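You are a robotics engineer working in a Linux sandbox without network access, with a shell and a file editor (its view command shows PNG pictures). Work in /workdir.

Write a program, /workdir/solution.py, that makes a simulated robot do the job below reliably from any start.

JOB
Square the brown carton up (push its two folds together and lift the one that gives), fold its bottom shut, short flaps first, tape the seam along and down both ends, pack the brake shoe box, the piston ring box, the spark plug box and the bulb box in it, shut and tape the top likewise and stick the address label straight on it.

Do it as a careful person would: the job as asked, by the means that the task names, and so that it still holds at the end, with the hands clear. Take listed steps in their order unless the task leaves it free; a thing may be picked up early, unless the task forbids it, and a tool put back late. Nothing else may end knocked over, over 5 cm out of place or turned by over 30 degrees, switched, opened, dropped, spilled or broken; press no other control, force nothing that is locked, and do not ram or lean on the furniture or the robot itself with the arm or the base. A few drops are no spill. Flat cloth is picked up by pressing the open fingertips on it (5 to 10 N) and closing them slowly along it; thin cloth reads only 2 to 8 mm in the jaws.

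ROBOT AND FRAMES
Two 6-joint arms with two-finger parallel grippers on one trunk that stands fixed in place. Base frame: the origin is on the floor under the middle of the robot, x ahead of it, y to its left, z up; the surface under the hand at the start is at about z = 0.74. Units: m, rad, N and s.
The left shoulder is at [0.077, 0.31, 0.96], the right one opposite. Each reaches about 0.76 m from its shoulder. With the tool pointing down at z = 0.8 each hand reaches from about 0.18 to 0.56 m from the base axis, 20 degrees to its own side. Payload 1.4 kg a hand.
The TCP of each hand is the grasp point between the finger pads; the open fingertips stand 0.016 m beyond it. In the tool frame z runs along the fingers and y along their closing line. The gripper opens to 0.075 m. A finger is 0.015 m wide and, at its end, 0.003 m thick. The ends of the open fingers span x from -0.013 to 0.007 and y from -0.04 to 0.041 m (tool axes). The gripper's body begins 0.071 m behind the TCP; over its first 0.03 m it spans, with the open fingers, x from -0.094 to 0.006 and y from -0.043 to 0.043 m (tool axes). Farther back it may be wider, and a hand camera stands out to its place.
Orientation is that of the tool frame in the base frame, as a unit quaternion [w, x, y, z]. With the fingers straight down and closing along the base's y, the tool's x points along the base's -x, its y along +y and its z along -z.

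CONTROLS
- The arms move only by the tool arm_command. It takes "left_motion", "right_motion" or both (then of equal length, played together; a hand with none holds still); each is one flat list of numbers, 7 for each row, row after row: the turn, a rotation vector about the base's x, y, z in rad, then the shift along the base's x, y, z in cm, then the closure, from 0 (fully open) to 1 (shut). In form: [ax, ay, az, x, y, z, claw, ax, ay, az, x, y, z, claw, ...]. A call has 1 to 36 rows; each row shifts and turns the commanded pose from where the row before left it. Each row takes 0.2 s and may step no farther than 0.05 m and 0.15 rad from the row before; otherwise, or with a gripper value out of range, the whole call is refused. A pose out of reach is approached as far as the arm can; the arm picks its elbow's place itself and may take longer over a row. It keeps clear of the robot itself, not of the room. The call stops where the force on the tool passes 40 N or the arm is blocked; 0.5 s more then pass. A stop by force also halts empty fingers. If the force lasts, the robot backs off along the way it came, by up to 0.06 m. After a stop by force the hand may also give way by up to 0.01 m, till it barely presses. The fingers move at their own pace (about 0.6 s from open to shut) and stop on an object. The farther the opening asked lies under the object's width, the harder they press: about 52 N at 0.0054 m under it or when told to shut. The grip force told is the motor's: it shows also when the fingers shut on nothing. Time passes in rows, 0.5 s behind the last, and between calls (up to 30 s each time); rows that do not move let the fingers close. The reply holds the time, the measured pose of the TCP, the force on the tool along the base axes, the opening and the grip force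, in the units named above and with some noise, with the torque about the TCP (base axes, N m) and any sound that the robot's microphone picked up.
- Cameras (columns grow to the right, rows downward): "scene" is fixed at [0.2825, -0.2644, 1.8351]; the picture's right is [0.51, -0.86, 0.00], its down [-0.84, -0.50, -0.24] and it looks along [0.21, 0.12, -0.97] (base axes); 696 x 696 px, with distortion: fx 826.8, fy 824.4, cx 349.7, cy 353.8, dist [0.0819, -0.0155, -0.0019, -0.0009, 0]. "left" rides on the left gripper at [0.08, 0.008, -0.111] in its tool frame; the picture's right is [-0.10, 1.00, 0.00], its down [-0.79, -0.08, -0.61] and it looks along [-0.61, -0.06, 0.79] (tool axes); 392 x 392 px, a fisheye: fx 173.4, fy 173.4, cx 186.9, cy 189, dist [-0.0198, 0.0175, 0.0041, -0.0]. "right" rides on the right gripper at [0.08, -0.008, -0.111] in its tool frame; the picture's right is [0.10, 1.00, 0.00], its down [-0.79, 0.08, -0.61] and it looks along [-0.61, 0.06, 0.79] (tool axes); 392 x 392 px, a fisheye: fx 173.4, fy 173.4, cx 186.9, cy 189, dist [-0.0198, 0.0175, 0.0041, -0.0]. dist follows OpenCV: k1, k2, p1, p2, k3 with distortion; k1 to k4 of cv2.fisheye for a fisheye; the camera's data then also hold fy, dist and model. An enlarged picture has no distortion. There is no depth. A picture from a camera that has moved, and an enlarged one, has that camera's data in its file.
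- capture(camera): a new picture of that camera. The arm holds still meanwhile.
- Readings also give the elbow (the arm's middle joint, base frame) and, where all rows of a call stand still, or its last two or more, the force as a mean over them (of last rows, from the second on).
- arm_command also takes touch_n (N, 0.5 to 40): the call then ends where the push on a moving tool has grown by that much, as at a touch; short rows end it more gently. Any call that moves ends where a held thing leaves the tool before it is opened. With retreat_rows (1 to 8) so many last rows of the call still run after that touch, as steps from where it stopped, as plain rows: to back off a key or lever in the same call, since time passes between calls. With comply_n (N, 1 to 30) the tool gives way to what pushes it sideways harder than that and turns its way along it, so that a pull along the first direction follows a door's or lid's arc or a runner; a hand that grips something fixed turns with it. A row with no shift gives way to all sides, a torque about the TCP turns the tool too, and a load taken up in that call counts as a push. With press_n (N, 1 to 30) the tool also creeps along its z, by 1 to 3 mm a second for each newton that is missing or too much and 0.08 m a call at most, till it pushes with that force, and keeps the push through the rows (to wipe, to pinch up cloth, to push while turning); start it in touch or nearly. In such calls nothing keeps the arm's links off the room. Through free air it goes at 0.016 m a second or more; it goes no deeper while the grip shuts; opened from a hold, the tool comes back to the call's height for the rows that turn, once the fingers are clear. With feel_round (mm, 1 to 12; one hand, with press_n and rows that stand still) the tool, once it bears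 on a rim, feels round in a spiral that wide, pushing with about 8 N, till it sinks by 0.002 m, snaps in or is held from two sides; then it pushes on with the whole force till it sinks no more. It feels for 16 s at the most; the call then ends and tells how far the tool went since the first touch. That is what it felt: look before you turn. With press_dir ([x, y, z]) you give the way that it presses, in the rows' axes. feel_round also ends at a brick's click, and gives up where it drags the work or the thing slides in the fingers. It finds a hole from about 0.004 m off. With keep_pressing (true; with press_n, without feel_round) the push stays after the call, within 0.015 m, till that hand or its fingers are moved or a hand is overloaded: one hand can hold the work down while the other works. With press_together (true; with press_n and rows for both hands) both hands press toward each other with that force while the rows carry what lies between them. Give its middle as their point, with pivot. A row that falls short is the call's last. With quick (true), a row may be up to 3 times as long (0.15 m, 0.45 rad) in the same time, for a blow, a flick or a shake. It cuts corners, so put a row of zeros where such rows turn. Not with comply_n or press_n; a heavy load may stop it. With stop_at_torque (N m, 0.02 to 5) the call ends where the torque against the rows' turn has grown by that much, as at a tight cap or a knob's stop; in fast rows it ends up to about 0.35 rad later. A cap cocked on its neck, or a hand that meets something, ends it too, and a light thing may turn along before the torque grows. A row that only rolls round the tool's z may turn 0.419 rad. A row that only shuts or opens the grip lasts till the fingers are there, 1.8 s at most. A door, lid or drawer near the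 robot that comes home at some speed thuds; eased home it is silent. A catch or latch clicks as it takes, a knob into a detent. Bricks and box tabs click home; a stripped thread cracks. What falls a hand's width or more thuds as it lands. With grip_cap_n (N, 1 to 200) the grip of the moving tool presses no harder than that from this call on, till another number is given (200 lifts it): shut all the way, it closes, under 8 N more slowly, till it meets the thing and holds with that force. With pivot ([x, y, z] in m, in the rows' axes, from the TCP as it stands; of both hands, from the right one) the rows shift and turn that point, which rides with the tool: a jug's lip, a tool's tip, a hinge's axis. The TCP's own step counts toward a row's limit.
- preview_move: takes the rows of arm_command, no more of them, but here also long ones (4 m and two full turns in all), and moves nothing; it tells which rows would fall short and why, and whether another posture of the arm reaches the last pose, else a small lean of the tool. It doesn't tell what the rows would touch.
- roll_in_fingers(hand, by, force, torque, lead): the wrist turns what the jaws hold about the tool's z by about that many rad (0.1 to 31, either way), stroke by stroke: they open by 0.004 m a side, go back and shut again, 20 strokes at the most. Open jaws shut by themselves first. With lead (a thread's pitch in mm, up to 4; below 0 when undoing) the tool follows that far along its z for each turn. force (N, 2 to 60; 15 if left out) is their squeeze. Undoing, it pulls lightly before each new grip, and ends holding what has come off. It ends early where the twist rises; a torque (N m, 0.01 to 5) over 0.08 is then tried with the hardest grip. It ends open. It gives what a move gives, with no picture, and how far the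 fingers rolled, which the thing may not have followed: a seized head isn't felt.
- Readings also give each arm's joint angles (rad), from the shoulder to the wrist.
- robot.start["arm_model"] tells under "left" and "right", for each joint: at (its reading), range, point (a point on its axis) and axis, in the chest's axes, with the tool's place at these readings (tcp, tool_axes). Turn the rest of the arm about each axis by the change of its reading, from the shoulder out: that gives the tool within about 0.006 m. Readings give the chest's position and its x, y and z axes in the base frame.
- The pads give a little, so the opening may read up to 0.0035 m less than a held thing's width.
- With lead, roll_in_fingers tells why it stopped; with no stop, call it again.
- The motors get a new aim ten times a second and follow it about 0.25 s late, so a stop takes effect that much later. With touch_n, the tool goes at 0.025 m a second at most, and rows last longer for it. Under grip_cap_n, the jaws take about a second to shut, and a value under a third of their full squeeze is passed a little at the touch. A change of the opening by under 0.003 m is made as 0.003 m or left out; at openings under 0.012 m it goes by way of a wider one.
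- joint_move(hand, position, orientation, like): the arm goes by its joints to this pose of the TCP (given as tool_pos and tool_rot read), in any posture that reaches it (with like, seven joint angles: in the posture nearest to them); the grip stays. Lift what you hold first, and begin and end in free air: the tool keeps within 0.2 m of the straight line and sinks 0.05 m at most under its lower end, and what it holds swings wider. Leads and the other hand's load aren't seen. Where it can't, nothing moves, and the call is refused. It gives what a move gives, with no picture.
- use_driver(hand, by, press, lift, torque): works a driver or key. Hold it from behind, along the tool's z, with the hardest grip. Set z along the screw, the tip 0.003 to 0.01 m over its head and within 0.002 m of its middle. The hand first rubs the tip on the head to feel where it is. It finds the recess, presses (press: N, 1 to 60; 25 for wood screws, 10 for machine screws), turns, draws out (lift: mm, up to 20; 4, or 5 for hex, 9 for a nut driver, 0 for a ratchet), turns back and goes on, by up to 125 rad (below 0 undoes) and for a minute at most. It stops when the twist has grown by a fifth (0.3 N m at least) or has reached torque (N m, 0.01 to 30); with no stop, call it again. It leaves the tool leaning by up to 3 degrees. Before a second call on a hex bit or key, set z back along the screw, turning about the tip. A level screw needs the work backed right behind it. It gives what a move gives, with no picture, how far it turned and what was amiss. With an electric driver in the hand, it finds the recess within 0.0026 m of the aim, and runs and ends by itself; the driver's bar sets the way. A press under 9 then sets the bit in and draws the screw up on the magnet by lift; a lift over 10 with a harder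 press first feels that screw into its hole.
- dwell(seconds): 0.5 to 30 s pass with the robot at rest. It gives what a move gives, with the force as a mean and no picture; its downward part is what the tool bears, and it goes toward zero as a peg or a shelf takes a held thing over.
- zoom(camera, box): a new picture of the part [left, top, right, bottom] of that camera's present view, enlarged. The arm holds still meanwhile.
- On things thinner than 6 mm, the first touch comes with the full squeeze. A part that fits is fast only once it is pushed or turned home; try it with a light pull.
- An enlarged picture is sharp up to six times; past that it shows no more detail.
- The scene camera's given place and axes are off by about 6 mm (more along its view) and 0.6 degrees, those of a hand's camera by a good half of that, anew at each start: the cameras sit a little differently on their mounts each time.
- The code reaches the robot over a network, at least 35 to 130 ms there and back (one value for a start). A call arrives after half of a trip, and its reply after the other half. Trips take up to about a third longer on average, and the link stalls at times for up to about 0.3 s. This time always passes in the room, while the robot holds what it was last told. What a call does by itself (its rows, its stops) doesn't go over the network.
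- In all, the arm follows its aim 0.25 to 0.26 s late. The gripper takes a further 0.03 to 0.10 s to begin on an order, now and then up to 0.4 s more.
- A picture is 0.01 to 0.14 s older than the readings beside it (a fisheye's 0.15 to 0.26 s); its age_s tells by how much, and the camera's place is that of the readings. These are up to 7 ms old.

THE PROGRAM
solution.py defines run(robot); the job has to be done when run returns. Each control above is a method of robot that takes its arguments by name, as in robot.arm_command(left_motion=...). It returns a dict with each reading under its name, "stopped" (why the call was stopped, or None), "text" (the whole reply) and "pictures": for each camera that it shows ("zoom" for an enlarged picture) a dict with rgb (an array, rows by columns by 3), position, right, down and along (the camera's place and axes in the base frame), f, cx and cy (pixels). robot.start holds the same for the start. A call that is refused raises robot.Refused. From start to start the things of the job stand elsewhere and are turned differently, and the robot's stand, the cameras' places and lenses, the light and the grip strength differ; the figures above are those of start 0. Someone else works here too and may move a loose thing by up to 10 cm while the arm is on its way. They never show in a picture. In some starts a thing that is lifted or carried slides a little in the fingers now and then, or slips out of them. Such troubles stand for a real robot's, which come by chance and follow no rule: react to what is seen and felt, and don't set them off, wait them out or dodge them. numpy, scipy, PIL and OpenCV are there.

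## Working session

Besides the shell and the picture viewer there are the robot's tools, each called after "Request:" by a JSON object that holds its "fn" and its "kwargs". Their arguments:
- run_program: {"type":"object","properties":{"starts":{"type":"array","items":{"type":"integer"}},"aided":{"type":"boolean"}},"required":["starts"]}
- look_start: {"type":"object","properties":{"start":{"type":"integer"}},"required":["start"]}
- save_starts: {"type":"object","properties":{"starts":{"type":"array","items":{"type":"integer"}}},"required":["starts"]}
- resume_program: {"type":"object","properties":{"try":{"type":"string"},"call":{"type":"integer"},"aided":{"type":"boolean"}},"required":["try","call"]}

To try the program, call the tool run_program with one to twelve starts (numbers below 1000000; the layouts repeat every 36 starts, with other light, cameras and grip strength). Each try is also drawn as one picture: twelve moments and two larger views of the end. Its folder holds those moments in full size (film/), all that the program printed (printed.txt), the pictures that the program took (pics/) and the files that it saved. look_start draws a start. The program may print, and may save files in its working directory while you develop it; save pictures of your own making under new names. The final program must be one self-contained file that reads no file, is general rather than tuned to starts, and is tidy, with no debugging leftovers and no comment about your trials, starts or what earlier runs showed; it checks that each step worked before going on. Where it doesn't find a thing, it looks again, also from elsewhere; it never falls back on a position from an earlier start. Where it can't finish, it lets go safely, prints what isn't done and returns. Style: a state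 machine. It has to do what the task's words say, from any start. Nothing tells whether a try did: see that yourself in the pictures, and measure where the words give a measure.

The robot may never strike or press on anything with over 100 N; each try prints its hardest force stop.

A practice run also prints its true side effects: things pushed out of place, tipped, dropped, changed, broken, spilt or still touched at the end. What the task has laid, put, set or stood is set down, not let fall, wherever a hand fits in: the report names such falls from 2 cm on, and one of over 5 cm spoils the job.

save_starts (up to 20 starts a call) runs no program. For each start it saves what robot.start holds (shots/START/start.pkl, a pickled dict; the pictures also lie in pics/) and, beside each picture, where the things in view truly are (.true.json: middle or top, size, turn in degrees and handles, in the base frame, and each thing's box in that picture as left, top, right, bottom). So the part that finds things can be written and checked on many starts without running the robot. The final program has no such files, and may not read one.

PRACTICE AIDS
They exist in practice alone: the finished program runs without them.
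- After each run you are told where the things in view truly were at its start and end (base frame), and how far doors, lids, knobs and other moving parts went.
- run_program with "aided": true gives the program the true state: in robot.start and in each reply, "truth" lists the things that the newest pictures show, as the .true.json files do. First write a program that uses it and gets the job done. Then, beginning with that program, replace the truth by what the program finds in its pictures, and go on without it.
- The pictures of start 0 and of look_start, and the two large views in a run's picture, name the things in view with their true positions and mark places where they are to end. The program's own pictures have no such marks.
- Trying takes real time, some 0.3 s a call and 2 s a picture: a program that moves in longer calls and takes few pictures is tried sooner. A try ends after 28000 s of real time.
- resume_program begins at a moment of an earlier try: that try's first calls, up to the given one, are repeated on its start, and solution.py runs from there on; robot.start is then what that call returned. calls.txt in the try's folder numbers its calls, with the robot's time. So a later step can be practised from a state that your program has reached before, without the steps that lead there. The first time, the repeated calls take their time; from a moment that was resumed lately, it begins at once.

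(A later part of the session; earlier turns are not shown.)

```bash
cd /workdir && cat arm.py
```

```text
from contextlib import suppress

import numpy as np
from scipy.spatial.transform import Rotation

# --------------------------------------------------------------------------
# Geometry
# --------------------------------------------------------------------------
X, Y, Z = np.eye(3)
ZERO = np.zeros(3)
TABLE = 0.74


class Trouble(Exception):
    """A step did not work out."""


def vec(*numbers):
    return np.array(numbers, float)


def norm(v):
    return float(np.linalg.norm(v))


def unit(v):
    return np.asarray(v, float) / norm(v)


def sin(degrees):
    return np.sin(np.radians(degrees))


def cos(degrees):
    return np.cos(np.radians(degrees))


def wrap(degrees, period=360.0):
    return (degrees + period / 2) % period - period / 2


def heading(degrees):
    return vec(cos(degrees), sin(degrees), 0)


def bearing(v):
    return float(np.degrees(np.arctan2(v[1], v[0])))


def about(axis, radians):
    """The matrix of a turn about a unit axis, or a stack of them for many angles."""
    x, y, z = axis
    k = np.array([[0, -z, y], [z, 0, -x], [-y, x, 0]])
    radians = np.asarray(radians)[..., None, None]
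    return np.eye(3) + np.sin(radians) * k + (1 - np.cos(radians)) * (k @ k)


def rot(axis, degrees):
    return about(unit(axis), np.radians(degrees))


def turned(rotvec):
    return about(unit(rotvec), norm(rotvec)) if norm(rotvec) > 1e-12 else np.eye(3)


def rotvec(matrix):
    return Rotation.from_matrix(matrix).as_rotvec()


def frame(z, x):
    """The axes whose z is given and whose x lies as near to x as it can."""
    z = unit(z)
    x = unit(x - z * (x @ z))
    return np.column_stack([x, np.cross(z, x), z])


def tool(azimuth, tilt, roll=0.0):
    """Fingers down, raised by tilt toward azimuth and rolled about themselves."""
    return rot(Z, azimuth) @ rot(Y, -tilt) @ frame(-Z, -X) @ rot(Z, roll)


class Block:
    """A box in the room."""

    def __init__(self, centre, size, R=np.eye(3)):
        self.centre, self.size, self.R = np.asarray(centre, float), np.asarray(size, float), R

    def distance(self, points):
        d = abs((points - self.centre) @ self.R) - self.size / 2
        return np.linalg.norm(np.maximum(d, 0), axis=-1) + np.minimum(d.max(-1), 0)

    def moved(self, centre, turn=np.eye(3)):
        return Block(centre, self.size, turn @ self.R)


# --------------------------------------------------------------------------
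# The arms
# --------------------------------------------------------------------------
JOINT_LOW = vec(-2.583, -1.536, 0.30, -1.536, 0.035, -2.059)
JOINT_HIGH = vec(3.019, 2.059, 3.054, 1.536, 3.107, 2.059)
STIFFNESS = vec(80, 80, 80, 10, 10, 10)                    # N m / rad
DEAD_BAND = vec(0.006, 0.019, 0.017, 0.018, 0.013, 0.012)  # rad, from friction
DROOP = vec(0, -0.003, -0.003, 0, 0, 0)                    # rad
SOFTNESS = 0.003                                           # m / N, roughly
MOST_GIVE = 0.112                                          # a command farther off counts as blocked
TIP = vec(-0.002, 0, 0.016)                                # the fingertips, tool axes
OPEN, SHUT = 0.0, 1.0
FINGER_BALLS = np.array(    # x, y, z, radius in tool axes, with the jaws shut
    [(x, side * r, z, r) for side in (1, -1)
     for x, z, r in ((-0.003, 0.011, 0.004), (-0.004, -0.008, 0.007), (-0.003, -0.035, 0.009),
                     (-0.035, -0.025, 0.007), (-0.065, -0.055, 0.007))])
HAND_BALLS = np.array(
    [(x, y, z, 0.008) for x in (-0.088, -0.044, 0.0) for y in (-0.037, 0, 0.037) for z in (-0.078, -0.098)]
    + [(0.03, 0, -0.125, 0.012), (0.055, 0, -0.125, 0.014), (0.08, 0, -0.111, 0.02),
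       (-0.044, 0, -0.125, 0.035), (-0.044, 0, -0.166, 0.038), (-0.044, 0, -0.2, 0.038)])
BULK_BALLS = np.array(      # the hand as the robot sees it when it keeps its arms apart
    [(-0.009, 0, -0.009, 0.012), (-0.015, 0, -0.048, 0.034), (-0.037, 0, -0.09, 0.062),
     (-0.048, 0, -0.166, 0.066), (0.071, 0, -0.097, 0.026)])
NOTHING = np.zeros((0, 4))
BODY = [Block((0, 0, 0.72), (0.31, 0.84, 0.3)), Block((-0.02, 0, 1.1), (0.12, 0.12, 0.6)),
        Block((0.05, 0.3, 0.92), (0.13, 0.13, 0.2)), Block((0.05, -0.3, 0.92), (0.13, 0.13, 0.2))]


def closure(width):
    return float(np.clip(1 - width / 0.075, 0, 1))


def opening(grip):
    return 0.075 * (1 - grip)


class Chain:
    """The kinematics of an arm. Its flaws are the joints' offsets, and the shift and the turn of its base."""

    def __init__(self, side, flaws=np.zeros(12)):
        self.side, self.offsets = side, flaws[:6]
        self.base, self.stance = vec(0.06, 0.3 * side, 0.96) + flaws[6:9], turned(flaws[9:12])

    def chain(self, q):
        """Position and axes of the tool, and each joint's point and axis (for one q or many)."""
        s = self.side
        steps = ((0.02, 0, 0), (0, 0, 0.264), (0.245, 0, 0.06), (0.074, 0, 0),
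                 (0, 0, 0), (0.1663, 0, -0.044))
        axes = (-s * Z, Y, Y, Y, s * Z, -s * X)
        q = q + self.offsets - vec(0, 0, np.pi / 2, 0, np.pi / 2, 0)
        p, R, points, ways = self.base + 0 * q[..., :3], self.stance, [], []
        for i, (axis, step) in enumerate(zip(axes, steps)):
            R = R @ about(axis, q[..., i])
            points.append(p)
            ways.append(R @ axis)
            p = p + R @ step
        return p, R @ np.column_stack([-Z, Y, X]), np.stack(points, -2), np.stack(ways, -2)

    def solve(self, p, R):
        """Joint angles for one pose or many, limits aside; too far a pose gives a stretched arm."""
        x, z = R[..., 0] @ self.stance, R[..., 2] @ self.stance
        d = (p - self.base) @ self.stance - 0.1663 * z - 0.044 * x
        azimuth = np.arctan2(d[..., 1], d[..., 0])
        out = about(Z, azimuth) @ X
        aside = np.clip(z[..., 1] * out[..., 0] - z[..., 0] * out[..., 1], -1, 1)
        pitch = np.arctan2(-z[..., 2], (z * out).sum(-1))
        r, h = (d * out).sum(-1) - 0.02 - 0.074 * np.cos(pitch), d[..., 2] + 0.074 * np.sin(pitch)
        upper, fore = 0.264, np.hypot(0.245, 0.06)
        bend = np.arccos(np.clip((r * r + h * h - upper ** 2 - fore ** 2) / (2 * upper * fore), -1, 1))
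        q2 = np.arctan2(r, h) - np.arctan2(fore * np.sin(bend), upper + fore * np.cos(bend))
        q3 = bend + np.arctan2(0.06, 0.245)
        q4 = wrap(pitch - q2 - q3 + np.pi / 2, 2 * np.pi)
        q5 = np.pi / 2 + self.side * np.arcsin(aside)
        x0 = -np.sin(pitch)[..., None] * out - np.cos(pitch)[..., None] * Z
        q6 = -self.side * np.arctan2((x * np.cross(z, x0)).sum(-1), (x * x0).sum(-1))
        return np.stack([-self.side * azimuth, q2, q3, q4, q5, q6], -1) - self.offsets


class Hand(Chain):
    """One arm as it truly is, with what it was last told and what it reads."""

    def __init__(self, name):
        super().__init__(1 if name == 'left' else -1)
        self.name = name
        self.told = Chain(self.side)  # the arm as the robot takes it to be
        self.q = None                 # joint angles as read
        self.width = None             # opening as read
        self.sent = None              # commanded position and axes
        self.aim = None               # where it is meant to be
        self.sense = np.zeros(6)      # the way each joint last slid
        self.trim = np.zeros(6)       # learnt correction of the command
        self.load = (0.0, ZERO)       # weight and centre of what it carries
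        self.carried = NOTHING        # balls that stand in for what it carries
        self.other = None

    def amend(self, flaws):
        q = self.angles(self.aim)
        super().__init__(self.side, flaws)
        self.aim = self.aim_at(q, self.aim.grip)

    def placed(self, q, own, radii):
        """Centres and radii of the hand's own balls and of six that stand in for forearm and wrist."""
        p, R, joints, _ = self.chain(q)
        elbow, wrist, beyond = (joints[..., i:i + 1, :] for i in (2, 3, 4))
        arm = elbow + vec(0, 0.25, 0.5, 0.75, 1)[:, None] * (wrist - elbow)
        centres = p[..., None, :] + own[:, :3] @ np.swapaxes(R, -1, -2)
        return np.concatenate([centres, arm, (wrist + beyond) / 2], -2), np.r_[own[:, 3], radii]

    def balls(self, q, width):
        fingers = FINGER_BALLS + np.outer(np.sign(FINGER_BALLS[:, 1]), vec(0, width / 2, 0, 0))
        return self.placed(q, np.vstack([fingers, HAND_BALLS, self.carried]), (0.05, 0.045, 0.04, 0.04, 0.04, 0.04))

    def apart(self, q, other_q):
        """The gap between the two arms."""
        (centres, radii), (others, their_radii) = (
            hand.placed(angles, np.vstack([BULK_BALLS, hand.carried]), (0.045, 0.056, 0.054, 0.05, 0.04, 0.06))
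            for hand, angles in ((self, q), (self.other, other_q)))
        distances = np.linalg.norm(centres[..., :, None, :] - others[..., None, :, :], axis=-1)
        return (distances - radii[:, None] - their_radii).min((-1, -2))

    def each_gap(self, q, blocks, width, floor=TABLE, alone=False):
        """The gaps to the floor, to each part of the robot and to each block, for one q or many."""
        centres, radii = self.balls(q, width)
        gaps = [(centres[..., 2] - radii).min(-1) - floor] + ([] if alone else [self.apart(q, self.other.q) - 0.025])
        gaps += [(part.distance(centres[..., :-6, :]) - radii[:-6]).min(-1) - 0.01 for part in BODY]
        return np.stack(gaps + [(block.distance(centres) - radii).min(-1) for block in blocks], -1)

    def gaps(self, *args, **options):
        return self.each_gap(*args, **options).min(-1)

    def route(self, goal, blocks, margin=0.03):
        """Joint angles by way of which the arm gets to the goal with room to spare."""
        ends = np.array([self.angles(self.aim), self.angles(goal)])
        width = max(self.width, opening(goal.grip if goal.grip is not None else self.aim.grip))
        at_ends = self.each_gap(ends, blocks, width)
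        chance = np.random.default_rng(0)
        best, spread = ends[0] + vec(1, 2)[:, None] / 3 * (ends[1] - ends[0]), 0.0
        for spread in (0.0, 0.25, 0.5, 0.25, 0.12):
            vias = best + spread * chance.normal(size=(100 if spread else 1, 2, 6)) * vec(1, 1, 1, 1, 1, 0.4)
            vias = np.clip(np.concatenate([best[None], vias]), JOINT_LOW + 0.05, JOINT_HIGH - 0.05)
            knots = np.concatenate([0 * vias[:, :1] + ends[0], vias, 0 * vias[:, :1] + ends[1]], 1)
            q = np.concatenate([np.linspace(knots[:, i], knots[:, i + 1], 9, axis=1) for i in range(3)], 1)
            strides = np.linalg.norm(np.diff(q, axis=1, prepend=q[:, :1]) * vec(4, 4, 4, 2, 2, 1) / 10, axis=-1)
            gone = np.cumsum(strides, 1)[..., None]
            wanted = np.minimum(margin, np.minimum(at_ends[0] + 0.2 * gone, at_ends[1] + 0.2 * (gone[:, -1:] - gone)))
            lack = np.maximum(wanted - self.each_gap(q, blocks, width) - 0.003, 0).max((1, 2))
            pick = np.argmin(gone[:, -1, 0] + 50 * lack)
            best = vias[pick]
            if spread == 0 and lack[pick] == 0:
                break
        if lack[pick] > margin:
            raise Trouble('there is no free way for the %s hand' % self.name)
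        return best

    def aim_at(self, q, grip=None):
        p, R = self.chain(q)[:2]
        return Aim(p + R @ TIP, R, grip)

    def angles(self, aim):
        return self.solve(aim.point - aim.R @ aim.at, aim.R)

    def command(self, aim):
        """The joint command under which the soft arm holds this aim, friction aside."""
        q = self.angles(aim)
        p, R, points, ways = self.chain(q)
        weight, centre = self.load
        torque = (np.cross(aim.point - points, aim.push) + aim.twist
                  + np.cross(p + R @ centre - points, weight * Z))
        give = (torque * ways).sum(1) / STIFFNESS
        return q + give * min(1, MOST_GIVE / (norm(self.chain(q + give)[0] - p) + 1e-9)) + DROOP

    @property
    def R(self):
        return self.chain(self.q)[1]

    def point(self, at=TIP):
        """Where a point that rides with the tool is."""
        p, R = self.chain(self.q)[:2]
        return p + R @ at


class Aim:
    """A pose of a hand, given by the place of the tool's point `at`, and its push there."""

    def __init__(self, point, R, grip=None, push=ZERO, at=TIP, twist=ZERO):
        self.point, self.R, self.grip = np.asarray(point, float), R, grip
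        self.push, self.at, self.twist = push, at, twist

    def but(self, **changes):
        return Aim(**{**vars(self), **changes})

    def by(self, shift, **changes):
        return self.but(point=self.point + shift, **changes)

    def about(self, at):
        """The same pose, told by another point of the tool."""
        point = self.point + self.R @ (at - self.at)
        return self.but(point=point, at=at, twist=self.twist + np.cross(self.point - point, self.push))

    def toward(self, other, share):
        a = self.about(other.at)
        mixed = {k: getattr(a, k) + share * (getattr(other, k) - getattr(a, k))
                 for k in ('point', 'push', 'twist')}
        return other.but(R=turned(share * rotvec(other.R @ a.R.T)) @ a.R, **mixed)


class Arms:
    """Moves both hands along lists of aims, making up for their softness and friction."""

    def __init__(self, robot):
        self.robot = robot
        self.rips = 0                 # how often tape has been heard coming off the roll
        self.left, self.right = self.hands = Hand('left'), Hand('right')
        self.left.other, self.right.other = self.right, self.left
        self.read(robot.start)
        for hand in self.hands:
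            self.restart(hand, OPEN)

    def read(self, reply):
        self.rips += sum(line.count('rip') for line in reply.get('text', '').splitlines() if line.startswith('heard'))
        for hand in self.hands:
            if hand.name + '_tool_pos' in reply:
                w, x, y, z = reply[hand.name + '_tool_rot']
                hand.q = hand.told.solve(np.array(reply[hand.name + '_tool_pos']),
                                         Rotation.from_quat([x, y, z, w]).as_matrix())
                hand.width = reply[hand.name + '_gripper_width']
        return reply

    @staticmethod
    def restart(hand, grip):
        """Takes up from where a stop has left the hand."""
        hand.sent = hand.told.chain(hand.q)[:2]
        hand.aim = Aim(hand.point(), hand.R, grip)
        hand.sense, hand.trim = np.zeros(6), np.zeros(6)

    def move(self, left=None, right=None, speed=0.12, rate=40.0, hold=0, free=0, **options):
        """Each hand goes through its aims, both in step (m/s, degrees/s); the first `free` by the joints."""
        plans = {hand: aims if isinstance(aims, list) else [aims]
                 for hand, aims in zip(self.hands, (left, right)) if aims is not None}
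        steps = {hand: [] for hand in plans}
        for i in range(max(map(len, plans.values()))):
            legs = {}
            for hand, aims in plans.items():
                a, b = steps[hand][-1] if i else hand.aim, aims[min(i, len(aims) - 1)]
                legs[hand] = a, b.but(grip=a.grip) if b.grip is None else b
            count = max(self.rows_for(a, b, speed, rate) for a, b in legs.values())
            for hand, (a, b) in legs.items():
                qa, qb = hand.angles(a), hand.angles(b)
                for share in np.arange(1, count + 1) / count:
                    step = a.toward(b, share)
                    if i < free:
                        p, step.R = hand.chain(qa + share * (qb - qa))[:2]
                        step.point = p + step.R @ step.at
                    steps[hand].append(step)
        commands = {hand: self.commands(hand, steps[hand]) for hand in plans}
        self.play({hand: c + c[-1:] * hold for hand, c in commands.items()}, **options)

    @staticmethod
    def rows_for(a, b, speed, rate):
        a = a.about(b.at)
        seconds = max(norm(b.point - a.point + SOFTNESS * (b.push - a.push)) / speed,
                      np.degrees(norm(rotvec(b.R @ a.R.T))) / rate, norm(b.push - a.push) / 15)
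        return max(1, int(np.ceil(seconds / 0.2 - 1e-6)))

    @staticmethod
    def commands(hand, steps):
        """Joint commands that lead each joint by its dead band the way it is to slide."""
        commands, before = [], hand.angles(hand.aim)
        for step in steps:
            q = hand.angles(step)
            hand.sense = np.clip(hand.sense + (q - before) / 0.002, -1, 1)
            commands.append((hand.command(step) + hand.sense * DEAD_BAND + hand.trim, step.grip))
            before = q
        hand.aim = steps[-1]
        return commands

    def play(self, commands, **options):
        rows = {hand: [] for hand in commands}
        for entries in zip(*commands.values()):
            shifts = {}
            for hand, (q, grip) in zip(commands, entries):
                p, R = hand.told.chain(np.clip(q, JOINT_LOW + 0.004, JOINT_HIGH - 0.004))[:2]
                shifts[hand] = rotvec(R @ hand.sent[1].T), p - hand.sent[0], grip
                hand.sent = p, R
            parts = 1 + int(max(max(norm(turn) / 0.145, norm(shift) / 0.048) for turn, shift, _ in shifts.values()))
            for hand, (turn, shift, grip) in shifts.items():
                rows[hand] += [[*(turn / parts), *(100 * shift / parts), grip]] * parts
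        short = set()
        for first in range(0, len(next(iter(rows.values()))), 36):
            motions = {hand.name + '_motion': [float(x) for row in rows[hand][first:first + 36] for x in row]
                       for hand in rows}
            reply = self.read(self.robot.arm_command(**motions, **options))
            if reply['stopped']:
                for hand in rows:
                    self.restart(hand, motions[hand.name + '_motion'][-1])
                raise Trouble('a move was cut short: ' + reply['stopped'][:110])
            short |= {hand for hand in rows if hand.name + ' hand out of reach' in reply['text']}
        for hand in short:
            self.anchor(hand, reply)
        for hand in short:
            if norm(hand.point(hand.aim.at) - hand.aim.point) > 0.035 or norm(hand.aim.push) > 0:
                self.restart(hand, hand.aim.grip)
                raise Trouble('the %s hand does not get to its aim' % hand.name)

    def anchor(self, hand, reply):
        """A command that fell short lies somewhere unknown, so it is set anew to where the hand is."""
        hand.sent = hand.told.chain(hand.q)[:2]
        position, orientation, like = (list(reply[hand.name + key]) for key in ('_tool_pos', '_tool_rot', '_joint angles'))
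        with suppress(self.robot.Refused):
            self.read(self.robot.joint_move(hand=hand.name, position=position, orientation=orientation, like=like))

    @staticmethod
    def learn(*hands, gain=0.8):
        """Adds what a hand still lacks of its aim to its further commands."""
        for hand in hands:
            hand.trim = hand.trim + gain * (hand.angles(hand.aim) - hand.q)

    def settle(self, *hands):
        """In free air, takes out what is left between the aim and the readings."""
        commands = {}
        self.wait(0.5)
        for hand in hands:
            error = hand.angles(hand.aim) - hand.q
            hand.sense = np.where(abs(error) > 0.15 * DEAD_BAND, np.sign(error), hand.sense)
            hand.trim = hand.trim + error
            commands[hand] = [(hand.command(hand.aim) + hand.sense * DEAD_BAND + hand.trim, hand.aim.grip)] * 2
        self.play(commands)

    def go(self, hand, *aims, **options):
        self.move(**{hand.name: list(aims)}, **options)

    def travel(self, hand, goal, blocks, *then, **options):
        """Round the blocks to the goal, and from there straight on through further aims."""
        vias = [hand.aim_at(q, goal.grip) for q in hand.route(goal, blocks)]
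        self.go(hand, *vias, goal, *then, free=3, **{'speed': 0.25, 'rate': 60, **options})

    def shift(self, hand, by, **options):
        self.go(hand, hand.aim.by(by), **options)

    def wait(self, seconds):
        self.read(self.robot.dwell(seconds=seconds))

    def grip(self, hand, grip, **options):
        self.go(hand, hand.aim.but(grip=grip), hold=3, **options)


def scores(hand, p, R, blocks=(), width=0.0, floor=-1.0):
    """For each pose: 1 where the joints and the hand have all the room they need, below 0 where they have none."""
    q = hand.solve(p, R)
    joints = np.degrees(np.minimum(q - JOINT_LOW, JOINT_HIGH - q).min(-1)) / 20
    free = hand.gaps(q, blocks, width, floor, alone=True) / 0.015
    return np.minimum(np.minimum(joints, free), 1) + 0.05 * np.minimum(joints, 2)


def ease(hand, aims, blocks=()):
    """The worst score among the aims."""
    p, R = np.array([aim.point - aim.R @ aim.at for aim in aims]), np.array([aim.R for aim in aims])
    return float(scores(hand, p, R, blocks, max(opening(aim.grip) for aim in aims)).min())
```

```bash
cd /workdir && cat plan.py
```

```text
from arm import *
from itertools import product

# --------------------------------------------------------------------------
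# The things
# --------------------------------------------------------------------------
LONG, SHORT, WALL = 0.24, 0.17, 0.1014      # the carton between its creases
CARD, FLAP = 0.0035, 0.086
OUTSIDE = vec(SHORT + 2 * CARD, LONG + 2 * CARD, WALL + 2 * CARD)
UPRIGHT, UPSIDE_DOWN = TABLE + CARD + WALL, TABLE + FLAP + WALL     # heights of the upper creases
SIDES = ('left', 'right', 'near', 'far')
SHUT_FLAPS = dict.fromkeys(SIDES, 90.0)
ITEMS = {'brake shoe box': vec(0.115, 0.055, 0.036), 'piston ring box': vec(0.058, 0.056, 0.020),
         'spark plug box': vec(0.085, 0.026, 0.024), 'bulb box': vec(0.075, 0.040, 0.038)}
LABEL, FEEDER = vec(0.114, 0.076, 0.0), vec(0.118, 0.12, 0.075)
GUN = vec(0.307, 0.125, 0.058)              # lying on its side, x from the handle to the roller
HANDLE, ROLLER = vec(-0.056, -0.0175, -0.002), vec(0.142, -0.052, 0.0)
HUB = vec(0.037, 0.008, 0.025)
HANDLE_WIDTH, ROLLER_RADIUS, HUB_RADIUS = 0.023, 0.012, 0.037


class Tube:
    """The carton lying on a long wall, flat or opened; f runs through it, away from the robot."""

    def __init__(self, xy, yaw, angle, shut=False):
        self.c, self.yaw, self.angle = vec(xy[0], xy[1], TABLE), yaw, angle
        self.shut = shut              # at its far end
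        self.f, self.a, _ = rot(Z, yaw).T

    def moved(self, xy, yaw):
        return Tube(xy, yaw, self.angle, self.shut)

    def stop(self):
        """The fold that stays on the table."""
        return self.c + (LONG / 2 + 0.001) * self.a

    def fold(self, angle, length=SHORT + 0.004):
        """The fold that rises."""
        return self.c - LONG / 2 * self.a + length * (sin(angle) * Z - cos(angle) * self.a)

    def blocks(self):
        rising = self.fold(self.angle, SHORT + CARD * sin(self.angle))
        folds = [self.stop(), self.fold(0, 0), rising, rising + LONG * self.a]
        cut = FLAP * self.shut
        return [Block((p + q) / 2 + CARD / 2 * Z - cut / 2 * self.f, (WALL + 2 * flap - cut, CARD, norm(q - p)),
                      frame(q - p, self.f))
                for p, q, flap in zip(folds, folds[1:] + folds[:1], (FLAP, FLAP - 0.004) * 2)]


class Box:
    """The carton standing; f is its forward axis, a runs along the seam to the left."""

    def __init__(self, xy, yaw, rim, angle=None):
        self.c, self.yaw, self.rim = vec(xy[0], xy[1], rim), yaw, rim
        self.R = rot(Z, yaw)
        self.f, self.a, _ = self.R.T
        self.angle = dict(angle or dict.fromkeys(SIDES, 0.0))     # of the upper flaps, inward

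    def moved(self, xy, yaw):
        return Box(xy, yaw, self.rim, self.angle)

    def out(self, side):
        return {'left': self.a, 'right': -self.a, 'near': -self.f, 'far': self.f}[side]

    def crease(self, side):
        if side in ('near', 'far'):
            return self.c + SHORT / 2 * self.out(side)
        return self.c + LONG / 2 * self.out(side) - 0.004 * Z

    def axes(self, side, angle):
        """The way a flap runs from its crease, and its outward normal."""
        out = self.out(side)
        return cos(angle) * Z - sin(angle) * out, cos(angle) * out + sin(angle) * Z

    def on(self, side, angle, reach, off=0.0):
        along, normal = self.axes(side, angle)
        return self.crease(side) + reach * along + (CARD + off) * normal

    def blocks(self):
        blocks = []
        for side, angle in self.angle.items():
            out, crease = self.out(side), self.crease(side)
            across, width = np.cross(Z, out), LONG if side in ('near', 'far') else SHORT
            along, normal = self.axes(side, angle)
            height = crease[2] - TABLE
            blocks += [Block(crease + CARD / 2 * out - height / 2 * Z, (CARD, width, height),
                             np.column_stack([out, across, Z])),
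                       Block(self.on(side, angle, FLAP / 2, -CARD / 2), (CARD, width, FLAP),
                             np.column_stack([normal, across, along]))]
        return blocks


def lying(xy, yaw, size, under=TABLE):
    return Block(vec(xy[0], xy[1], under + size[2] / 2), size, rot(Z, yaw))


# --------------------------------------------------------------------------
# How the hands go about each step
# --------------------------------------------------------------------------
def postures(hand, middle, blocks, seed):
    """Poses as unlike as can be from which the hand's camera sees a point, in a handy order."""
    ways = np.random.default_rng(seed).uniform((0.28, -0.1, 0.88, -90, 0, -100), (0.56, 0.3, 1.0, 90, 65, 100), (2500, 6))
    p, R = ways[:, :3] * (1, hand.side, 1), np.array([tool(*way[3:]) for way in ways])
    q, sight = hand.solve(p, R), middle - p + 0.11 * R[..., 2]
    seen = (sight * (R @ (-0.3, 0, 0.95))).sum(1) > 0.9 * np.linalg.norm(sight, axis=1)
    q = q[seen & (scores(hand, p, R) > 0.9) & (hand.gaps(q, blocks, 0.075) > 0.04)]
    chosen, order = [q[0]], [hand.q]
    while len(chosen) < 9:
        chosen.append(q[np.argmax(np.linalg.norm(q[:, None] - chosen, axis=-1).min(1))])
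    while chosen:
        order.append(chosen.pop(np.argmin([norm(angles - order[-1]) for angles in chosen])))
    return [hand.aim_at(angles, OPEN) for angles in order[1:]]


def slanted(toward, forward, x):
    """Fingers down, leaning by (direction, degrees) two ways."""
    return frame(-Z + sum(np.tan(np.radians(lean)) * way for way, lean in (toward, forward)), x)


def from_side(side, lean, flip=1):
    """Fingers down, leaning in from a side; the camera is on that side unless flipped."""
    return frame(-cos(lean) * Z - sin(lean) * side, flip * (cos(lean) * side - sin(lean) * Z))


def squeeze(tube, angle, force, leans, stance):
    """Both fingertips press the folds toward each other."""
    along, left_forward, right_forward = stance
    stop, fold = tube.stop() + along * tube.f, tube.fold(angle) + along * tube.f
    return (Aim(stop + 0.003 * tube.a, slanted((-tube.a, leans[0]), (tube.f, left_forward), -tube.f), SHUT,
                push=-0.95 * force * tube.a - (2 + force / 4) * Z),
            Aim(fold, slanted((tube.a, leans[1]), (tube.f, right_forward), -tube.f), SHUT,
                push=force * unit(stop - fold) - 2 * Z * (angle < 1)))


def roll_up(tube, box, far_end, slant, along):
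    """The left hand holds the near upper flap of a lying carton and rolls it over its far edge."""
    half = OUTSIDE[0] / 2
    edge, crease = vec(far_end, 0, -half), vec(-WALL / 2, 0, half - CARD / 2)
    held = vec(0.016 - FLAP, along, 0)
    grip = frame(heading(-slant), -heading(-slant - 90))
    first, last = tube.c + far_end * tube.f, box.c * (1, 1, 0) + TABLE * Z - half * box.f
    aims, late = [], far_end < FLAP
    for pitch, share, lift, lead in ((0, 0, 0, 0), (10, 0.1, 4, 8), (22, 0.5, 8, 10), (34, 0.9, 6, 12), (45, 1, 0, 12),
                                     (57, 1, -4, 10), (70, 1, -4, 2), (80, 1, -2, -4), (90, 1, 0, -8)):
        share = min(1, pitch / 70) if late else share
        R = rot(Z, tube.yaw + share * (box.yaw - tube.yaw)) @ rot(Y, pitch)
        flap = R @ rot(Y, lead)
        point = first + share * (last - first) + lift / 1000 * Z + R @ (crease - edge) + flap @ held
        aims.append(Aim(point, flap @ rot(Y, 12 * (pitch == 0)) @ grip, SHUT, at=ZERO))
    return aims


def spring(side, angle):
    """The moment with which a crease resists."""
    return (0.15 + 0.25 * np.radians(angle)) * (1.4 if side in ('near', 'far') else 1)


def push_flap(box, side, angle, R, width, reach=0.064, share=1.0, at=TIP):
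    return Aim(box.on(side, angle, reach, 0.003), R, closure(width), at=at,
               push=-share * spring(side, angle) / reach * box.axes(side, angle)[1])


def fold_short(box, side, angle):
    """The left hand's open fingertips keep the carton from turning; the right hand's are shut."""
    def planned(*values):
        return np.interp(angle, (0, 30, 60, 90, 120), values)

    share = planned(1, 1, 0.9, 0.7, 0.6)
    if side == 'left':
        return push_flap(box, side, angle, from_side(box.a, planned(52, 48, 42, 33, 26)), 0.06, share=share)
    R = (rot(box.a, -planned(38, 36, 30, 18, 15)) @ from_side(-box.a, planned(45, 43, 38, 22, 12))
         @ rot(Z, planned(35, 40, 45, 38, 20)))
    return push_flap(box, side, angle, R, 0.0, share=share)


def pinch_near(box, angle):
    """The left hand holds the near flap by its left end."""
    along = box.axes('near', angle)[0]
    return Aim(box.on('near', angle, 0.05, -CARD / 2) + 0.1 * box.a,
               frame(-cos(63) * along - sin(63) * box.a, -along), SHUT, at=ZERO)


def bar(box):
    """The slope of the right hand's fingers lies across both short flaps."""
    return Aim(box.c + 0.012 * box.a + 0.035 * box.f - 0.003 * Z, rot(Z, -5) @ from_side(-box.a, 44, -1), SHUT,
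               at=vec(-0.045, 0, -0.018))


def shove_near(box, angle):
    return push_flap(box, 'near', angle, from_side(-box.f, 35), 0.05, 0.06, 0.6).by(-0.03 * box.a)


def hook_far(box, angle):
    """The left hand's outer finger draws the far flap down."""
    width = np.interp(angle, [0, 30], [0.075, 0.045])
    z = unit(-Z - np.tan(np.radians(40)) * box.a + np.tan(np.radians(np.interp(angle, [0, 70], [15, 0]))) * box.f)
    y = unit(box.f - z * (z @ box.f))
    sign = np.sign(np.cross(y, z) @ box.a)
    R = np.column_stack([sign * np.cross(y, z), sign * y, z])
    return push_flap(box, 'far', angle, R, width, 0.063, 0.9, vec(-0.002, sign * width / 2, 0.016)).by(
        0.078 * box.a - 0.002 * box.axes('far', angle)[1])


def hold_seam(box):
    """The left hand has a fingertip on each long flap."""
    return Aim(box.c + 0.072 * box.a + (CARD + 0.002) * Z, from_side(box.a, 37), closure(0.045), push=-15 * Z)


def gun_grip(lean, aside, flip):
    """The tool's axes in the gun's."""
    return rot(X, aside) @ frame(sin(lean) * X - cos(lean) * Z, flip * X)


TAPE_GRIP = gun_grip(18, -5, 1)
CARRY_GRIPS = [gun_grip(lean, aside, -1) for lean, aside in ((10, 0), (20, 0), (30, 0), (30, -10), (40, -10))]
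GUN_REST = lying(vec(0.37, -0.53, 0) - rot(Z, 42) @ HANDLE, 42, GUN)
GUN_BALLS = ((vec(0.037, 0.008, 0), 0.058), (ROLLER, 0.025), (vec(0.1, -0.03, 0), 0.03), (vec(-0.13, -0.018, 0), 0.016))


def on_handle(gun, grip):
    return Aim(gun.centre + gun.R @ HANDLE, gun.R @ grip, closure(0.06), at=ZERO)


def roller(box, along, height, lean, push=ZERO):
    """The gun's roller is at a place on the line of the seam, the height counted from the lid."""
    x, y = -cos(48 - lean) * box.a - sin(48 - lean) * Z, cos(48 - lean) * Z - sin(48 - lean) * box.a
    return Aim(box.c + along * box.a + (CARD + height) * Z, np.column_stack([x, y, np.cross(x, y)]) @ TAPE_GRIP,
               SHUT, push, TAPE_GRIP.T @ (ROLLER - HANDLE))


def straddle(hand, boxes, corner, blocks):
    """The ways in which the open fingers can straddle an upright edge of the carton in each of its poses."""
    choices = []
    for flip, lean in product((1, -1), (0, 10, 20, 30)):
        aims = []
        for box in boxes:
            out, edge = unit(box.R @ corner), box.R @ (corner * OUTSIDE / 2)
            point = box.c + edge - 0.022 * out + (CARD - 0.024) * Z
            slope, across = np.tan(np.radians(lean)) * unit((point - hand.base) * (1, 1, 0)), np.cross(Z, out)
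            aims.append(Aim(point, frame(slope - 0.5 * across * (slope @ across) - Z, flip * out), closure(0.06),
                            push=-3.5 * unit(edge)))
        merit = min(ease(hand, [aims[i], aims[i].by(0.04 * Z - 0.02 * unit(aims[i].push))], blocks + [
            Block(boxes[i].c - 0.06 * Z, (SHORT - 0.03, LONG - 0.03, 0.1), boxes[i].R)]) for i in (0, -1))
        choices.append((min(merit, ease(hand, aims), 0.8) - lean / 150, aims, np.array([hand.angles(aim) for aim in aims])))
    return choices


def turning(hands, box, xy, turn, blocks):
    """The aims by which both hands carry two opposite corners through as much of a turn as they can."""
    choices = []
    for step, side in product({min(abs(turn), most) for most in (85, 70, 55, 40, 25)}, (1, -1)):
        there = xy if step == abs(turn) else vec(xy[0], min(xy[1], -0.11))
        boxes = [box.moved(box.c[:2] + k * (there - box.c[:2]), box.yaw + k * step * np.sign(turn))
                 for k in np.linspace(0, 1, 5)]
        corner = vec(side, 1, 0)
        corner *= np.sign(boxes[2].R @ (corner * OUTSIDE) @ heading(125))
        merit, left, right = max(
            ((min(one[0], two[0], hands[0].apart(one[2], two[2]).min() / 0.06 - 0.5) + (one[0] + two[0]) / 50, one[1], two[1])
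             for one, two in product(*(straddle(hand, boxes, hand.side * corner, blocks) for hand in hands))),
            key=lambda choice: choice[0])
        choices.append((min(merit, 0.35) + 0.02 * merit + (step + 30 * (step == abs(turn))) / 800,
                        merit, left, right, boxes[-1]))
    return max(choices, key=lambda choice: choice[0])[1:]


def tipping(hand, box, forward):
    """A hand has a pad on an end wall and its other finger on the near wall while the carton tips forward."""
    out, inset, rise, height = hand.side * box.a, 0.04, 0.025, 0.127
    first = box.c * (1, 1, 0) + (inset - OUTSIDE[0] / 2) * box.f
    last = box.c * (1, 1, 0) + forward * box.f
    aims = []
    for share in np.linspace(0, 1, 7):
        tipped = rot(box.a, 90 * share)
        lever = tipped @ ((inset - OUTSIDE[0]) * box.f + height * Z)
        y = tipped @ unit(np.sqrt(0.075 ** 2 - inset ** 2 - rise ** 2) * out + inset * box.f - rise * Z)
        pitch = 50 + 36 * share
        z = cos(pitch) * box.f - sin(pitch) * Z
        z = unit(z - out * (z @ y) / (out @ y))
        point = first + share * (last - first) + (TABLE + lever[2] + 0.004 * sin(180 * share)) * Z
        aims.append(Aim(point + OUTSIDE[1] / 2 * out - 0.0375 * y, frame(z, hand.side * np.cross(y, z)), OPEN))
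    return aims


class Grasp:
    """A way to hold an item from above, told in axes that lie level with x along the jaws' slot."""

    def __init__(self, item, quarter, skew, tilt, lean, along):
        self.size = item.size[[1, 0, 2]] if quarter % 2 else item.size
        length, self.width, height = self.size
        self.R = rot(X, lean) @ tool(0, tilt)
        self.grip = closure(self.width / cos(skew) + 0.028)
        lowest = 0.004 + opening(self.grip) / 2 * abs(sin(lean)) + 0.005 * sin(tilt)
        self.offset = vec(along * length, 0, max(lowest, height - 0.028) + 0.016 * cos(tilt))
        self.yaw = bearing(item.R[:, 0]) + 90 * quarter
        self.pick = self.at(item.centre, self.yaw, item.centre[2] - height / 2)
        self.pick.R = rot(Z, skew) @ self.pick.R
        self.fits = (self.width / cos(skew) + 0.015 * abs(sin(skew)) < 0.063
                     and lowest + self.width / 2 * abs(sin(lean)) < height - 0.01)
        self.cost = abs(skew) / 80 + abs(lean) / 60 + abs(along) + (tilt / 70) ** 2

    def at(self, xy, yaw, under):
        """The hand's aim with the item standing at a place."""
        return Aim(vec(xy[0], xy[1], under) + rot(Z, yaw) @ self.offset, rot(Z, yaw) @ self.R, self.grip, at=ZERO)

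    def balls(self):
        radius = norm(self.size[1:]) / 2
        return np.array([[*(self.R.T @ (vec(x, 0, self.size[2] / 2) - self.offset)), radius]
                         for x in vec(-0.4, 0, 0.4) * self.size[0]])


def grasps(hand, item, blocks, tilts, leans=(0,), alongs=(0,)):
    """The grasps that the hand can reach, the best first, each with its merit."""
    every = [Grasp(item, *way) for way in product(range(4), (0, 8, -8, 18, -18, 28, -28), tilts, leans, alongs)
             if item.size[1 - way[0] % 2] < 0.06]
    every = [grasp for grasp in every if grasp.fits]
    if not every:
        return []
    p, R = np.array([grasp.pick.point for grasp in every]), np.array([grasp.pick.R for grasp in every])
    width = opening(every[0].grip)
    merits = np.minimum(scores(hand, p, R, blocks, width, TABLE - 0.012), scores(hand, p + 0.07 * Z, R))
    rated = [(min(merit, 0.7) - grasp.cost, grasp) for merit, grasp in zip(merits, every) if merit > 0.2]
    return sorted(rated, key=lambda pair: -pair[0])


def entry(grasp, box, along, row, under):
    """The way of a held item from above the flaps down into the carton."""
    low = grasp.at(box.c + along * box.a + row * box.f, box.yaw - 90, under).but(grip=SHUT)
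    top = box.rim + FLAP - under
    return [low.by(up * Z - inward * row * box.f, R=rot(box.f, -raised) @ low.R)
            for up, inward, raised in ((top + 0.04, 0.7, 22), (top - 0.03, 0.7, 8), (top - 0.09, 0.6, 0), (0.045, 0, 0), (0, 0, 0))]


def pinch_label(label, pitch):
    """The left hand holds the label by the end that points back along its x."""
    way = label.R[:, 0]
    return Aim(label.centre - (LABEL[0] / 2 - 0.016) * way,
               frame(cos(pitch) * way - sin(pitch) * Z, np.cross(Z, way)), SHUT)
```

```bash
cd /workdir && cat dev.py && cat exp.py && cat lg.py && ls && ls tries 2>/dev/null | tail -5
```

```text
from job import *
import pickle,glob,os,sys,io,cv2
np.set_printoptions(precision=3,suppress=True,linewidth=170)
def print(*a):
    with open('out.txt','a') as f: f.write(' '.join(str(x).replace('array','').replace('np.float64','') for x in a)+'\n')
def mm(v): return np.round(np.asarray(v)*1000).astype(int)
def project(pic,P):
    d=np.atleast_2d(P)-pic['position']; x=d@pic['right'];y=d@pic['down'];z=d@pic['along']
    m=pic.get('model'); fy=pic.get('fy',pic['f'])
    if m=='fisheye':
        r=np.hypot(x,y)+1e-12; t=np.arctan2(r,z); k=pic['dist']; td=t*(1+k[0]*t**2+k[1]*t**4+k[2]*t**6+k[3]*t**8); a,b=x/r*td,y/r*td
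    else:
        a,b=x/z,y/z
        if m=='radial':
            k1,k2,p1,p2,k3=pic['dist']; r2=a*a+b*b; g=1+k1*r2+k2*r2*r2+k3*r2**3
            a,b=a*g+2*p1*a*b+p2*(r2+2*a*a),b*g+p1*(r2+2*b*b)+2*p2*a*b
    return np.column_stack([pic['cx']+pic['f']*a,pic['cy']+fy*b])
def _make(name):
    c=globals()[name]; return c.__new__(c)
class Pk(pickle.Pickler):
    def persistent_id(s,o):
        if type(o).__name__ in ('Aim','Block','Box','Tube','Grasp'): return (type(o).__name__,vars(o))
class Un(pickle.Unpickler):
    def persistent_load(s,p): o=_make(p[0]); o.__dict__.update(p[1]); return o
def records(f):
    with open(f,'rb') as fh:
        while fh.peek(1): yield Un(fh).load()
class Dev(Arms):
    def __init__(s,robot):
        s.errs=[]; s.T={}; s.n=0; s.cam=robot.start.get('pictures',{}).get('scene'); s.seen=[]; s.quiet=True; s.job=None; s.saved=None; s.eye_saved=None; s.watch=None
        super().__init__(robot); s.n=0
        if s.clock>0:
            best=[]
            for f in sorted(glob.glob('/workdir/runs/*/log2.pkl'),key=lambda f:int(f[14:-9].split('_')[0]))[::-1][:40]:
                for e in records(f):
                    if abs(e['t']-s.clock)<31: best.append((np.abs(np.array(e['q'])-[h.q for h in s.hands]).max()+0.01*abs(e['t']-s.clock),-len(best),f,e))
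            d,_,f,e=min(best); print('resumed',f[14:-9],e['n'],e['job']['state'],'dt %.2f d %.3f'%(e['t']-s.clock,d))
            s.T={**e['T'],**s.T}; s.saved=e['job']; s.source=f; s.n=e['n']; s.cam=e['cam']; s.eye_saved=e.get('eye')
            for h,d in zip(s.hands,e.get('flaws',())): h.offsets,h.base,h.stance=d
            for h,d in zip(s.hands,e['h']): h.sent,h.sense,h.trim,h.load,h.aim,h.carried=d
    def read(s,r):
        s.n+=1
        if 'clock' in r: s.clock=r['clock']
        if 'left_force' in r: s.last=r
        if r.get('stopped'): print('  #%d'%s.n,r['stopped'][:60],s.F(s.left).round(),s.F(s.right).round())
        for p in r.get('pictures',{}).values(): s.picture=p
        for t in r.get('truth',[]): s.T[t['name'].replace('brown carton ','')]=t
        s.seen=[t['name'].replace('brown carton ','') for t in r.get('truth',[])]
        extra=[l for l in r.get('text','').split('\n') if 'sound' in l or 'heard' in l or 'thud' in l or 'out of reach' in l]
        extra=[l for l in extra if 'rip' not in l]
        if extra: print('  #%d'%s.n,*extra)
        return super().read(r)
    def log(s):
        with open('log2.pkl','ab') as f:
            Pk(f).dump(dict(t=s.clock,n=s.n,F=[s.F(h) for h in s.hands],w=[h.width for h in s.hands],T=s.T,seen=s.seen,job={k:(v[0].name,*v[1:]) if k=='held' and v else v for k,v in vars(s.job).items() if k not in ('arms','eye','left','right','hands','view')},flaws=[(h.offsets,h.base,h.stance) for h in s.hands],q=[h.q for h in s.hands],cam=s.cam and {k:v for k,v in s.cam.items() if k!='rgb'},
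                eye=s.job.eye.memory(),h=[(h.sent,h.sense,h.trim,h.load,h.aim,h.carried) for h in s.hands]))
    def play(s,commands,**o):
        for h,c in commands.items():
            q=np.array([x[0] for x in c]); ov=np.maximum(JOINT_LOW-q,q-JOINT_HIGH).max(0)
            if ov.max()>0.03: print('  #%d !limit'%(s.n+1),h.name,np.round(np.degrees(np.maximum(ov,0))))
        try: super().play(commands,**o)
        finally:
            s.log()
            if not s.quiet: s.show(*commands)
    def F(s,h): return np.array(s.last[h.name+'_force'])
    def show(s,*hs):
        print('#%d'%s.n,*['%s%s e%s F%s%s'%(h.name[0],mm(h.point(h.aim.at)),mm(h.point(h.aim.at)-h.aim.point),np.round(s.F(h)).astype(int),' w%.1f'%(h.width*1000) if 0.0005<h.width<0.074 else '') for h in hs],s.watch(s) if s.watch else '')
    def snap(s,cam='scene'):
        p=s.read(s.robot.capture(camera=cam))['pictures'][cam]
        if cam=='scene': s.cam=p
        s.log(); return p
    def wait(s,t): s.read(s.robot.dwell(seconds=t)); s.log()
    def look(s,P,half=0.2,cam='scene'):
        if cam=='scene':
            if s.cam is None: s.snap()
            c=s.cam
        else:
            h=getattr(s,cam); R=h.R; sg=h.side
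            c=dict(position=h.point(vec(.08,.008*sg,-.111)),right=R@[-.1*sg,1,0],down=R@[-.79,-.08*sg,-.61],along=R@[-.61,-.06*sg,.79],f=173.4,cx=190,cy=190,model='fisheye',dist=[0,0,0,0])
        u,v=project(c,P)[0]; W=696 if cam=='scene' else 392
        a=min(W/2,half*c['f']/norm(np.array(P)-c['position'])); u=np.clip(u,a,W-a); v=np.clip(v,a,W-a)
        r=s.read(s.robot.zoom(camera=cam,box=[int(u-a),int(v-a),int(u+a),int(v+a)]))['pictures']['zoom']; s.log(); return r
def cpose(b):
    """middle of the front wall, carton axes (u,t,n), opening angle"""
    th=[b.T[n]['now'] if n!='back wall' else 180-b.T[n]['now'] for n in ('left wall','right wall','back wall') if n in b.seen] or [b.T['left wall']['now']]
    t=th[0]; e=vec(cos(t),0,sin(t)); m=vec(-sin(t),0,cos(t)); A=vec(-.12,0,.00175); B=A+.24*X
    M={'brown carton':('centre',0*X),'left wall':('centre',A+.085*e+.00175*m),'right wall':('centre',B+.085*e-.00175*m),'back wall':('centre',A+.17*e+.12*X+.00175*Z)}
    for s,nm in ((-1,'bottom'),(1,'top')):
        M['front %s flap'%nm]=('pivot',s*.0507*Y); M['back %s flap'%nm]=('pivot',M['back wall'][1]+s*.0507*Y)
        for k in ('left','right'): M['%s %s flap'%(k,nm)]=('pivot',M[k+' wall'][1]+s*.0468*Y)
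    ns=[n for n in M if n in b.seen]
    if len(ns)<3: ns=[n for n in M if n in b.T]
    P=np.array([M[n][1] for n in ns]); Q=np.array([b.T[n][M[n][0]] for n in ns])
    R=Rotation.align_vectors(Q-Q.mean(0),P-P.mean(0))[0].as_matrix()
    return Q.mean(0)-R@P.mean(0),R,t
def cmid(b):
    O,R,t=cpose(b); return O+R@vec(.085*cos(t),0,.00175+.085*sin(t)),R
def cs(b):
    O,R,t=cpose(b); return ' '.join(['C',str(mm(cmid(b)[0])),'y%.0f p%.0f'%(bearing(R[:,0])+90,np.degrees(np.arccos(np.clip(-R[2,1],-1,1))))+(' r%.0f'%np.degrees(np.arcsin(R[2,0])) if abs(R[2,0])>0.03 else '')+(' th%.0f'%t if abs(t-89)>3 else ''),' '.join('%s=%d%s'%(''.join(w[0] for w in n.split()[:2]),t['now'],'' if n in b.seen else '?') for n,t in sorted(b.T.items()) if 'flap' in n and abs(t['now'])>2.5 and not (b.job.strokes>0 and 'bottom' in n and t['now']>87))])
def true_carton(b,guess=None):
    O,R,t=cpose(b); c=cmid(b)[0]
    if abs(R[2,1])<0.7:
        f=R[:,1]*np.sign(R[0,1]); return Tube(O if R[2,2]>0 and t<80 or t>100 else c-(0.085*cos(t)*R[:,0]*np.sign(R[2,2])),bearing(f),t if t>2.5 else 0,b.job.strokes>0)
    up='bottom' if R[2,1]<0 else 'top'; n=R[:,2]; want=heading(guess.yaw if guess else 0); sg=np.sign(n@want)
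    yaw=bearing(n*sg); yaw=yaw if guess is None else guess.yaw+wrap(yaw-guess.yaw)
    B=Box(c,yaw,UPSIDE_DOWN if up=='bottom' else UPRIGHT)
    lr=('left','right') if R[:,0]@B.a<0 else ('right','left'); nf=('front','back') if sg>0 else ('back','front')
    for k,nm in zip(SIDES,lr+nf): B.angle[k]=b.T['%s %s flap'%(nm,up)]['now']
    return B
def true_block(t): return Block(t['centre'],t['size'],rot(Z,t['yaw']))
def true_label(b):
    t=b.T['address label']; return Block(t['centre'],LABEL,rot(Z,t['yaw']+90))
class DevEye(Eye):
    def __init__(s,b):
        if b.saved: b.robot.start['pictures']={'scene':b.cam or next(records(b.source.replace('log2','looks')))['pic']}
        super().__init__(b); b.cam={k:v for k,v in b.robot.start['pictures']['scene'].items() if k!='rgb'}
    def memory(s): return dict(mounts=s.mounts,edges=s.edges)
    def keep(s,what,view,**k):
        b=s.arms
        with open('looks.pkl','ab') as f: Pk(f).dump(dict(what=what,n=b.n,pic=view.pic,hand=view.taken[1] and view.taken[1].name,state=b.job.state,T=b.T,seen=b.seen,mounts=s.mounts,edges=s.edges,
            flaws=[(h.offsets,h.base,h.stance) for h in b.hands],q=[h.q for h in b.hands],w=[h.width for h in b.hands],carried=[h.carried for h in b.hands],**k))
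    def view(s,hand=None,around=None):
        v=super().view(hand,around); v.pic=dict(s.arms.picture); v.pic['rgb']=cv2.imencode('.png',v.pic['rgb'])[1]; s.keep('view',v); s.arms.log(); return v
    def calibrate(s,views,things):
        super().calibrate(views,things); x,res=s.report; s.off=np.r_[np.mean([p[:2]-s.arms.T[k]['centre'][:2] for k,p in zip(things,x[42:].reshape(-1,3)) if k in s.arms.T] or [(0,0)],0),0]
        print('  cal',list(things)[-2:],len(things),'n%d worst %.1f'%(len(res),max(np.median(abs(r)) for r in res)),'off',mm(s.off[:2]),'edges',mm(s.edges))
    def carton(s,view,*g):
        c=super().carton(view,*g); b=s.arms
        with open('fits.pkl','ab') as f: Pk(f).dump(dict(n=b.n,guesses=g,found=c))
        t=''
        if c and 'left wall' in b.T:
            r=true_carton(b,c); t='e%s %.0f %s'%(mm(c.c-r.c)[:2],c.yaw-r.yaw,cs(b))
        print(' #%d'%b.n,c and '%s%s y%.0f %s'%(type(c).__name__[0],mm(c.c[:2]),c.yaw,'%.0f'%c.angle if isinstance(c,Tube) else '/'.join('%.0f'%a for a in c.angle.values())),'q%.1f %.1f'%s.quality,t); return c
    def gun(s,view):
        g=super().gun(view); t=s.arms.T.get('red tape gun')
        if view.taken[1]: print(' #%d gun'%s.arms.n,g and mm(g.centre[:2]),g and t and 'e%s %.0f'%(mm(g.centre-t['centre'])[:2],wrap(place_of(g)[2]-t['yaw'])))
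        return g
class DevJob(Job):
    def __getattribute__(s,name):
        if name!='state' and name==object.__getattribute__(s,'__dict__').get('state'):
            b=s.arms; print('==',name,'#%d'%b.n,'t%.0f'%b.clock); b.quiet=name not in s.loud; b.watch=cs if 'left wall' in b.T else None; b.log()
            if name==s.until and s.strokes>=s.after or s.setbacks>s.most: raise StopIteration
        return object.__getattribute__(s,name)
def start(robot,eye=None):
    b=Dev(robot); j=b.job=DevJob(b,DevEye(b))
    if b.saved:
        vars(j).update(b.saved)
        if j.__dict__.get('held'): j.held=(getattr(b,j.held[0]),*j.held[1:])
    if b.eye_saved: vars(j.eye).update(b.eye_saved)
    return b,j
def steps(b,j,until=None,loud=(),after=0,most=9):
    import traceback
    j.until,j.loud,j.after,j.most=until,loud,after,most
    try: j.run(); b.log(); print('== end #%d t%.0f'%(b.n,b.clock))
    except StopIteration: pass
    except Exception: print('#%d'%b.n,traceback.format_exc()[-700:])
def gun_true(b):
    g=b.T['red tape gun']; G=b.right.R@TAPE_GRIP.T
    a=unit(G@[-.093,-.018,0]); t=unit(np.array(g['handles'][0])-g['centre']); G=turned(np.cross(a,t))@G
    return np.array(g['centre']),G
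def gs(b):
    B=true_carton(b,b.job.carton); c,G=gun_true(b); p=c+G@ROLLER-B.c-CARD*Z
    return 'roller %s lean %.0f side %.0f %.0f'%(mm([p@B.a,p@B.f,p[2]]),48-np.degrees(np.arctan2(-G[2,0],-G[:,0]@B.a)),np.degrees(np.arcsin(G[2,2])),np.degrees(np.arcsin(G[:,2]@B.a)))+('' if 'red tape gun' in b.seen else '(old)')
def first_state(): pass
def run(robot):
    b,j=start(robot); j.carton.angle=2; steps(b,j,until='short_flaps',most=0,loud=('square',))
"""lg.py RUN START first last [hands] [thing]"""
import sys; sys.path.insert(0,'/workdir/tmp')
from off import *
run,st,a,b=sys.argv[1],int(sys.argv[2]),int(sys.argv[3]),int(sys.argv[4]); hs=sys.argv[5] if len(sys.argv)>5 else 'lr'; done=set()
for l in logs(run,st):
    if not a<=l['n']<=b or l['n'] in done: continue
    done.add(l['n']); out=[]
    for i,name in enumerate(('left','right')):
        if name[0] not in hs: continue
        h=Hand(name); h.offsets,h.base,h.stance=l['flaws'][i]; h.q=l['q'][i]; aim=l['h'][i][4]
        out.append('%s%s e%s p%s%s'%(name[0],mm(h.point(aim.at)),mm(h.point(aim.at)-aim.point),np.round(aim.push).astype(int) if norm(aim.push) else '',' F%s w%.0f'%(np.round(l['F'][i]).astype(int),1000*l['w'][i]) if 'F' in l else ''))
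    class B: T=l['T']; seen=l['seen']; job=type('J',(),{'strokes':l['job']['strokes']})
    if len(sys.argv)>6: t=[t for n,t in B.T.items() if sys.argv[6] in n][0]; x='%s %.0f t%s'%(mm(t['centre']),t['yaw'],t.get('tilt'))
    else: x=cs(B) if 'left wall' in B.T else ''
    print(('#%d '%l['n']+' '.join(out)+' '+x).replace('  ',' ').replace('  ',' ').replace('[ ','['))
arm.py
b.sh
dev.py
exp.py
eye.py
job.py
kin.py
last.sh
lg.py
lk.py
mk.sh
montage.py
old
outs.sh
pics
plan.py
plot.py
rect.py
runs
s1.py
shots
solution.py
start0
stiff.py
tmp
vis.py
```

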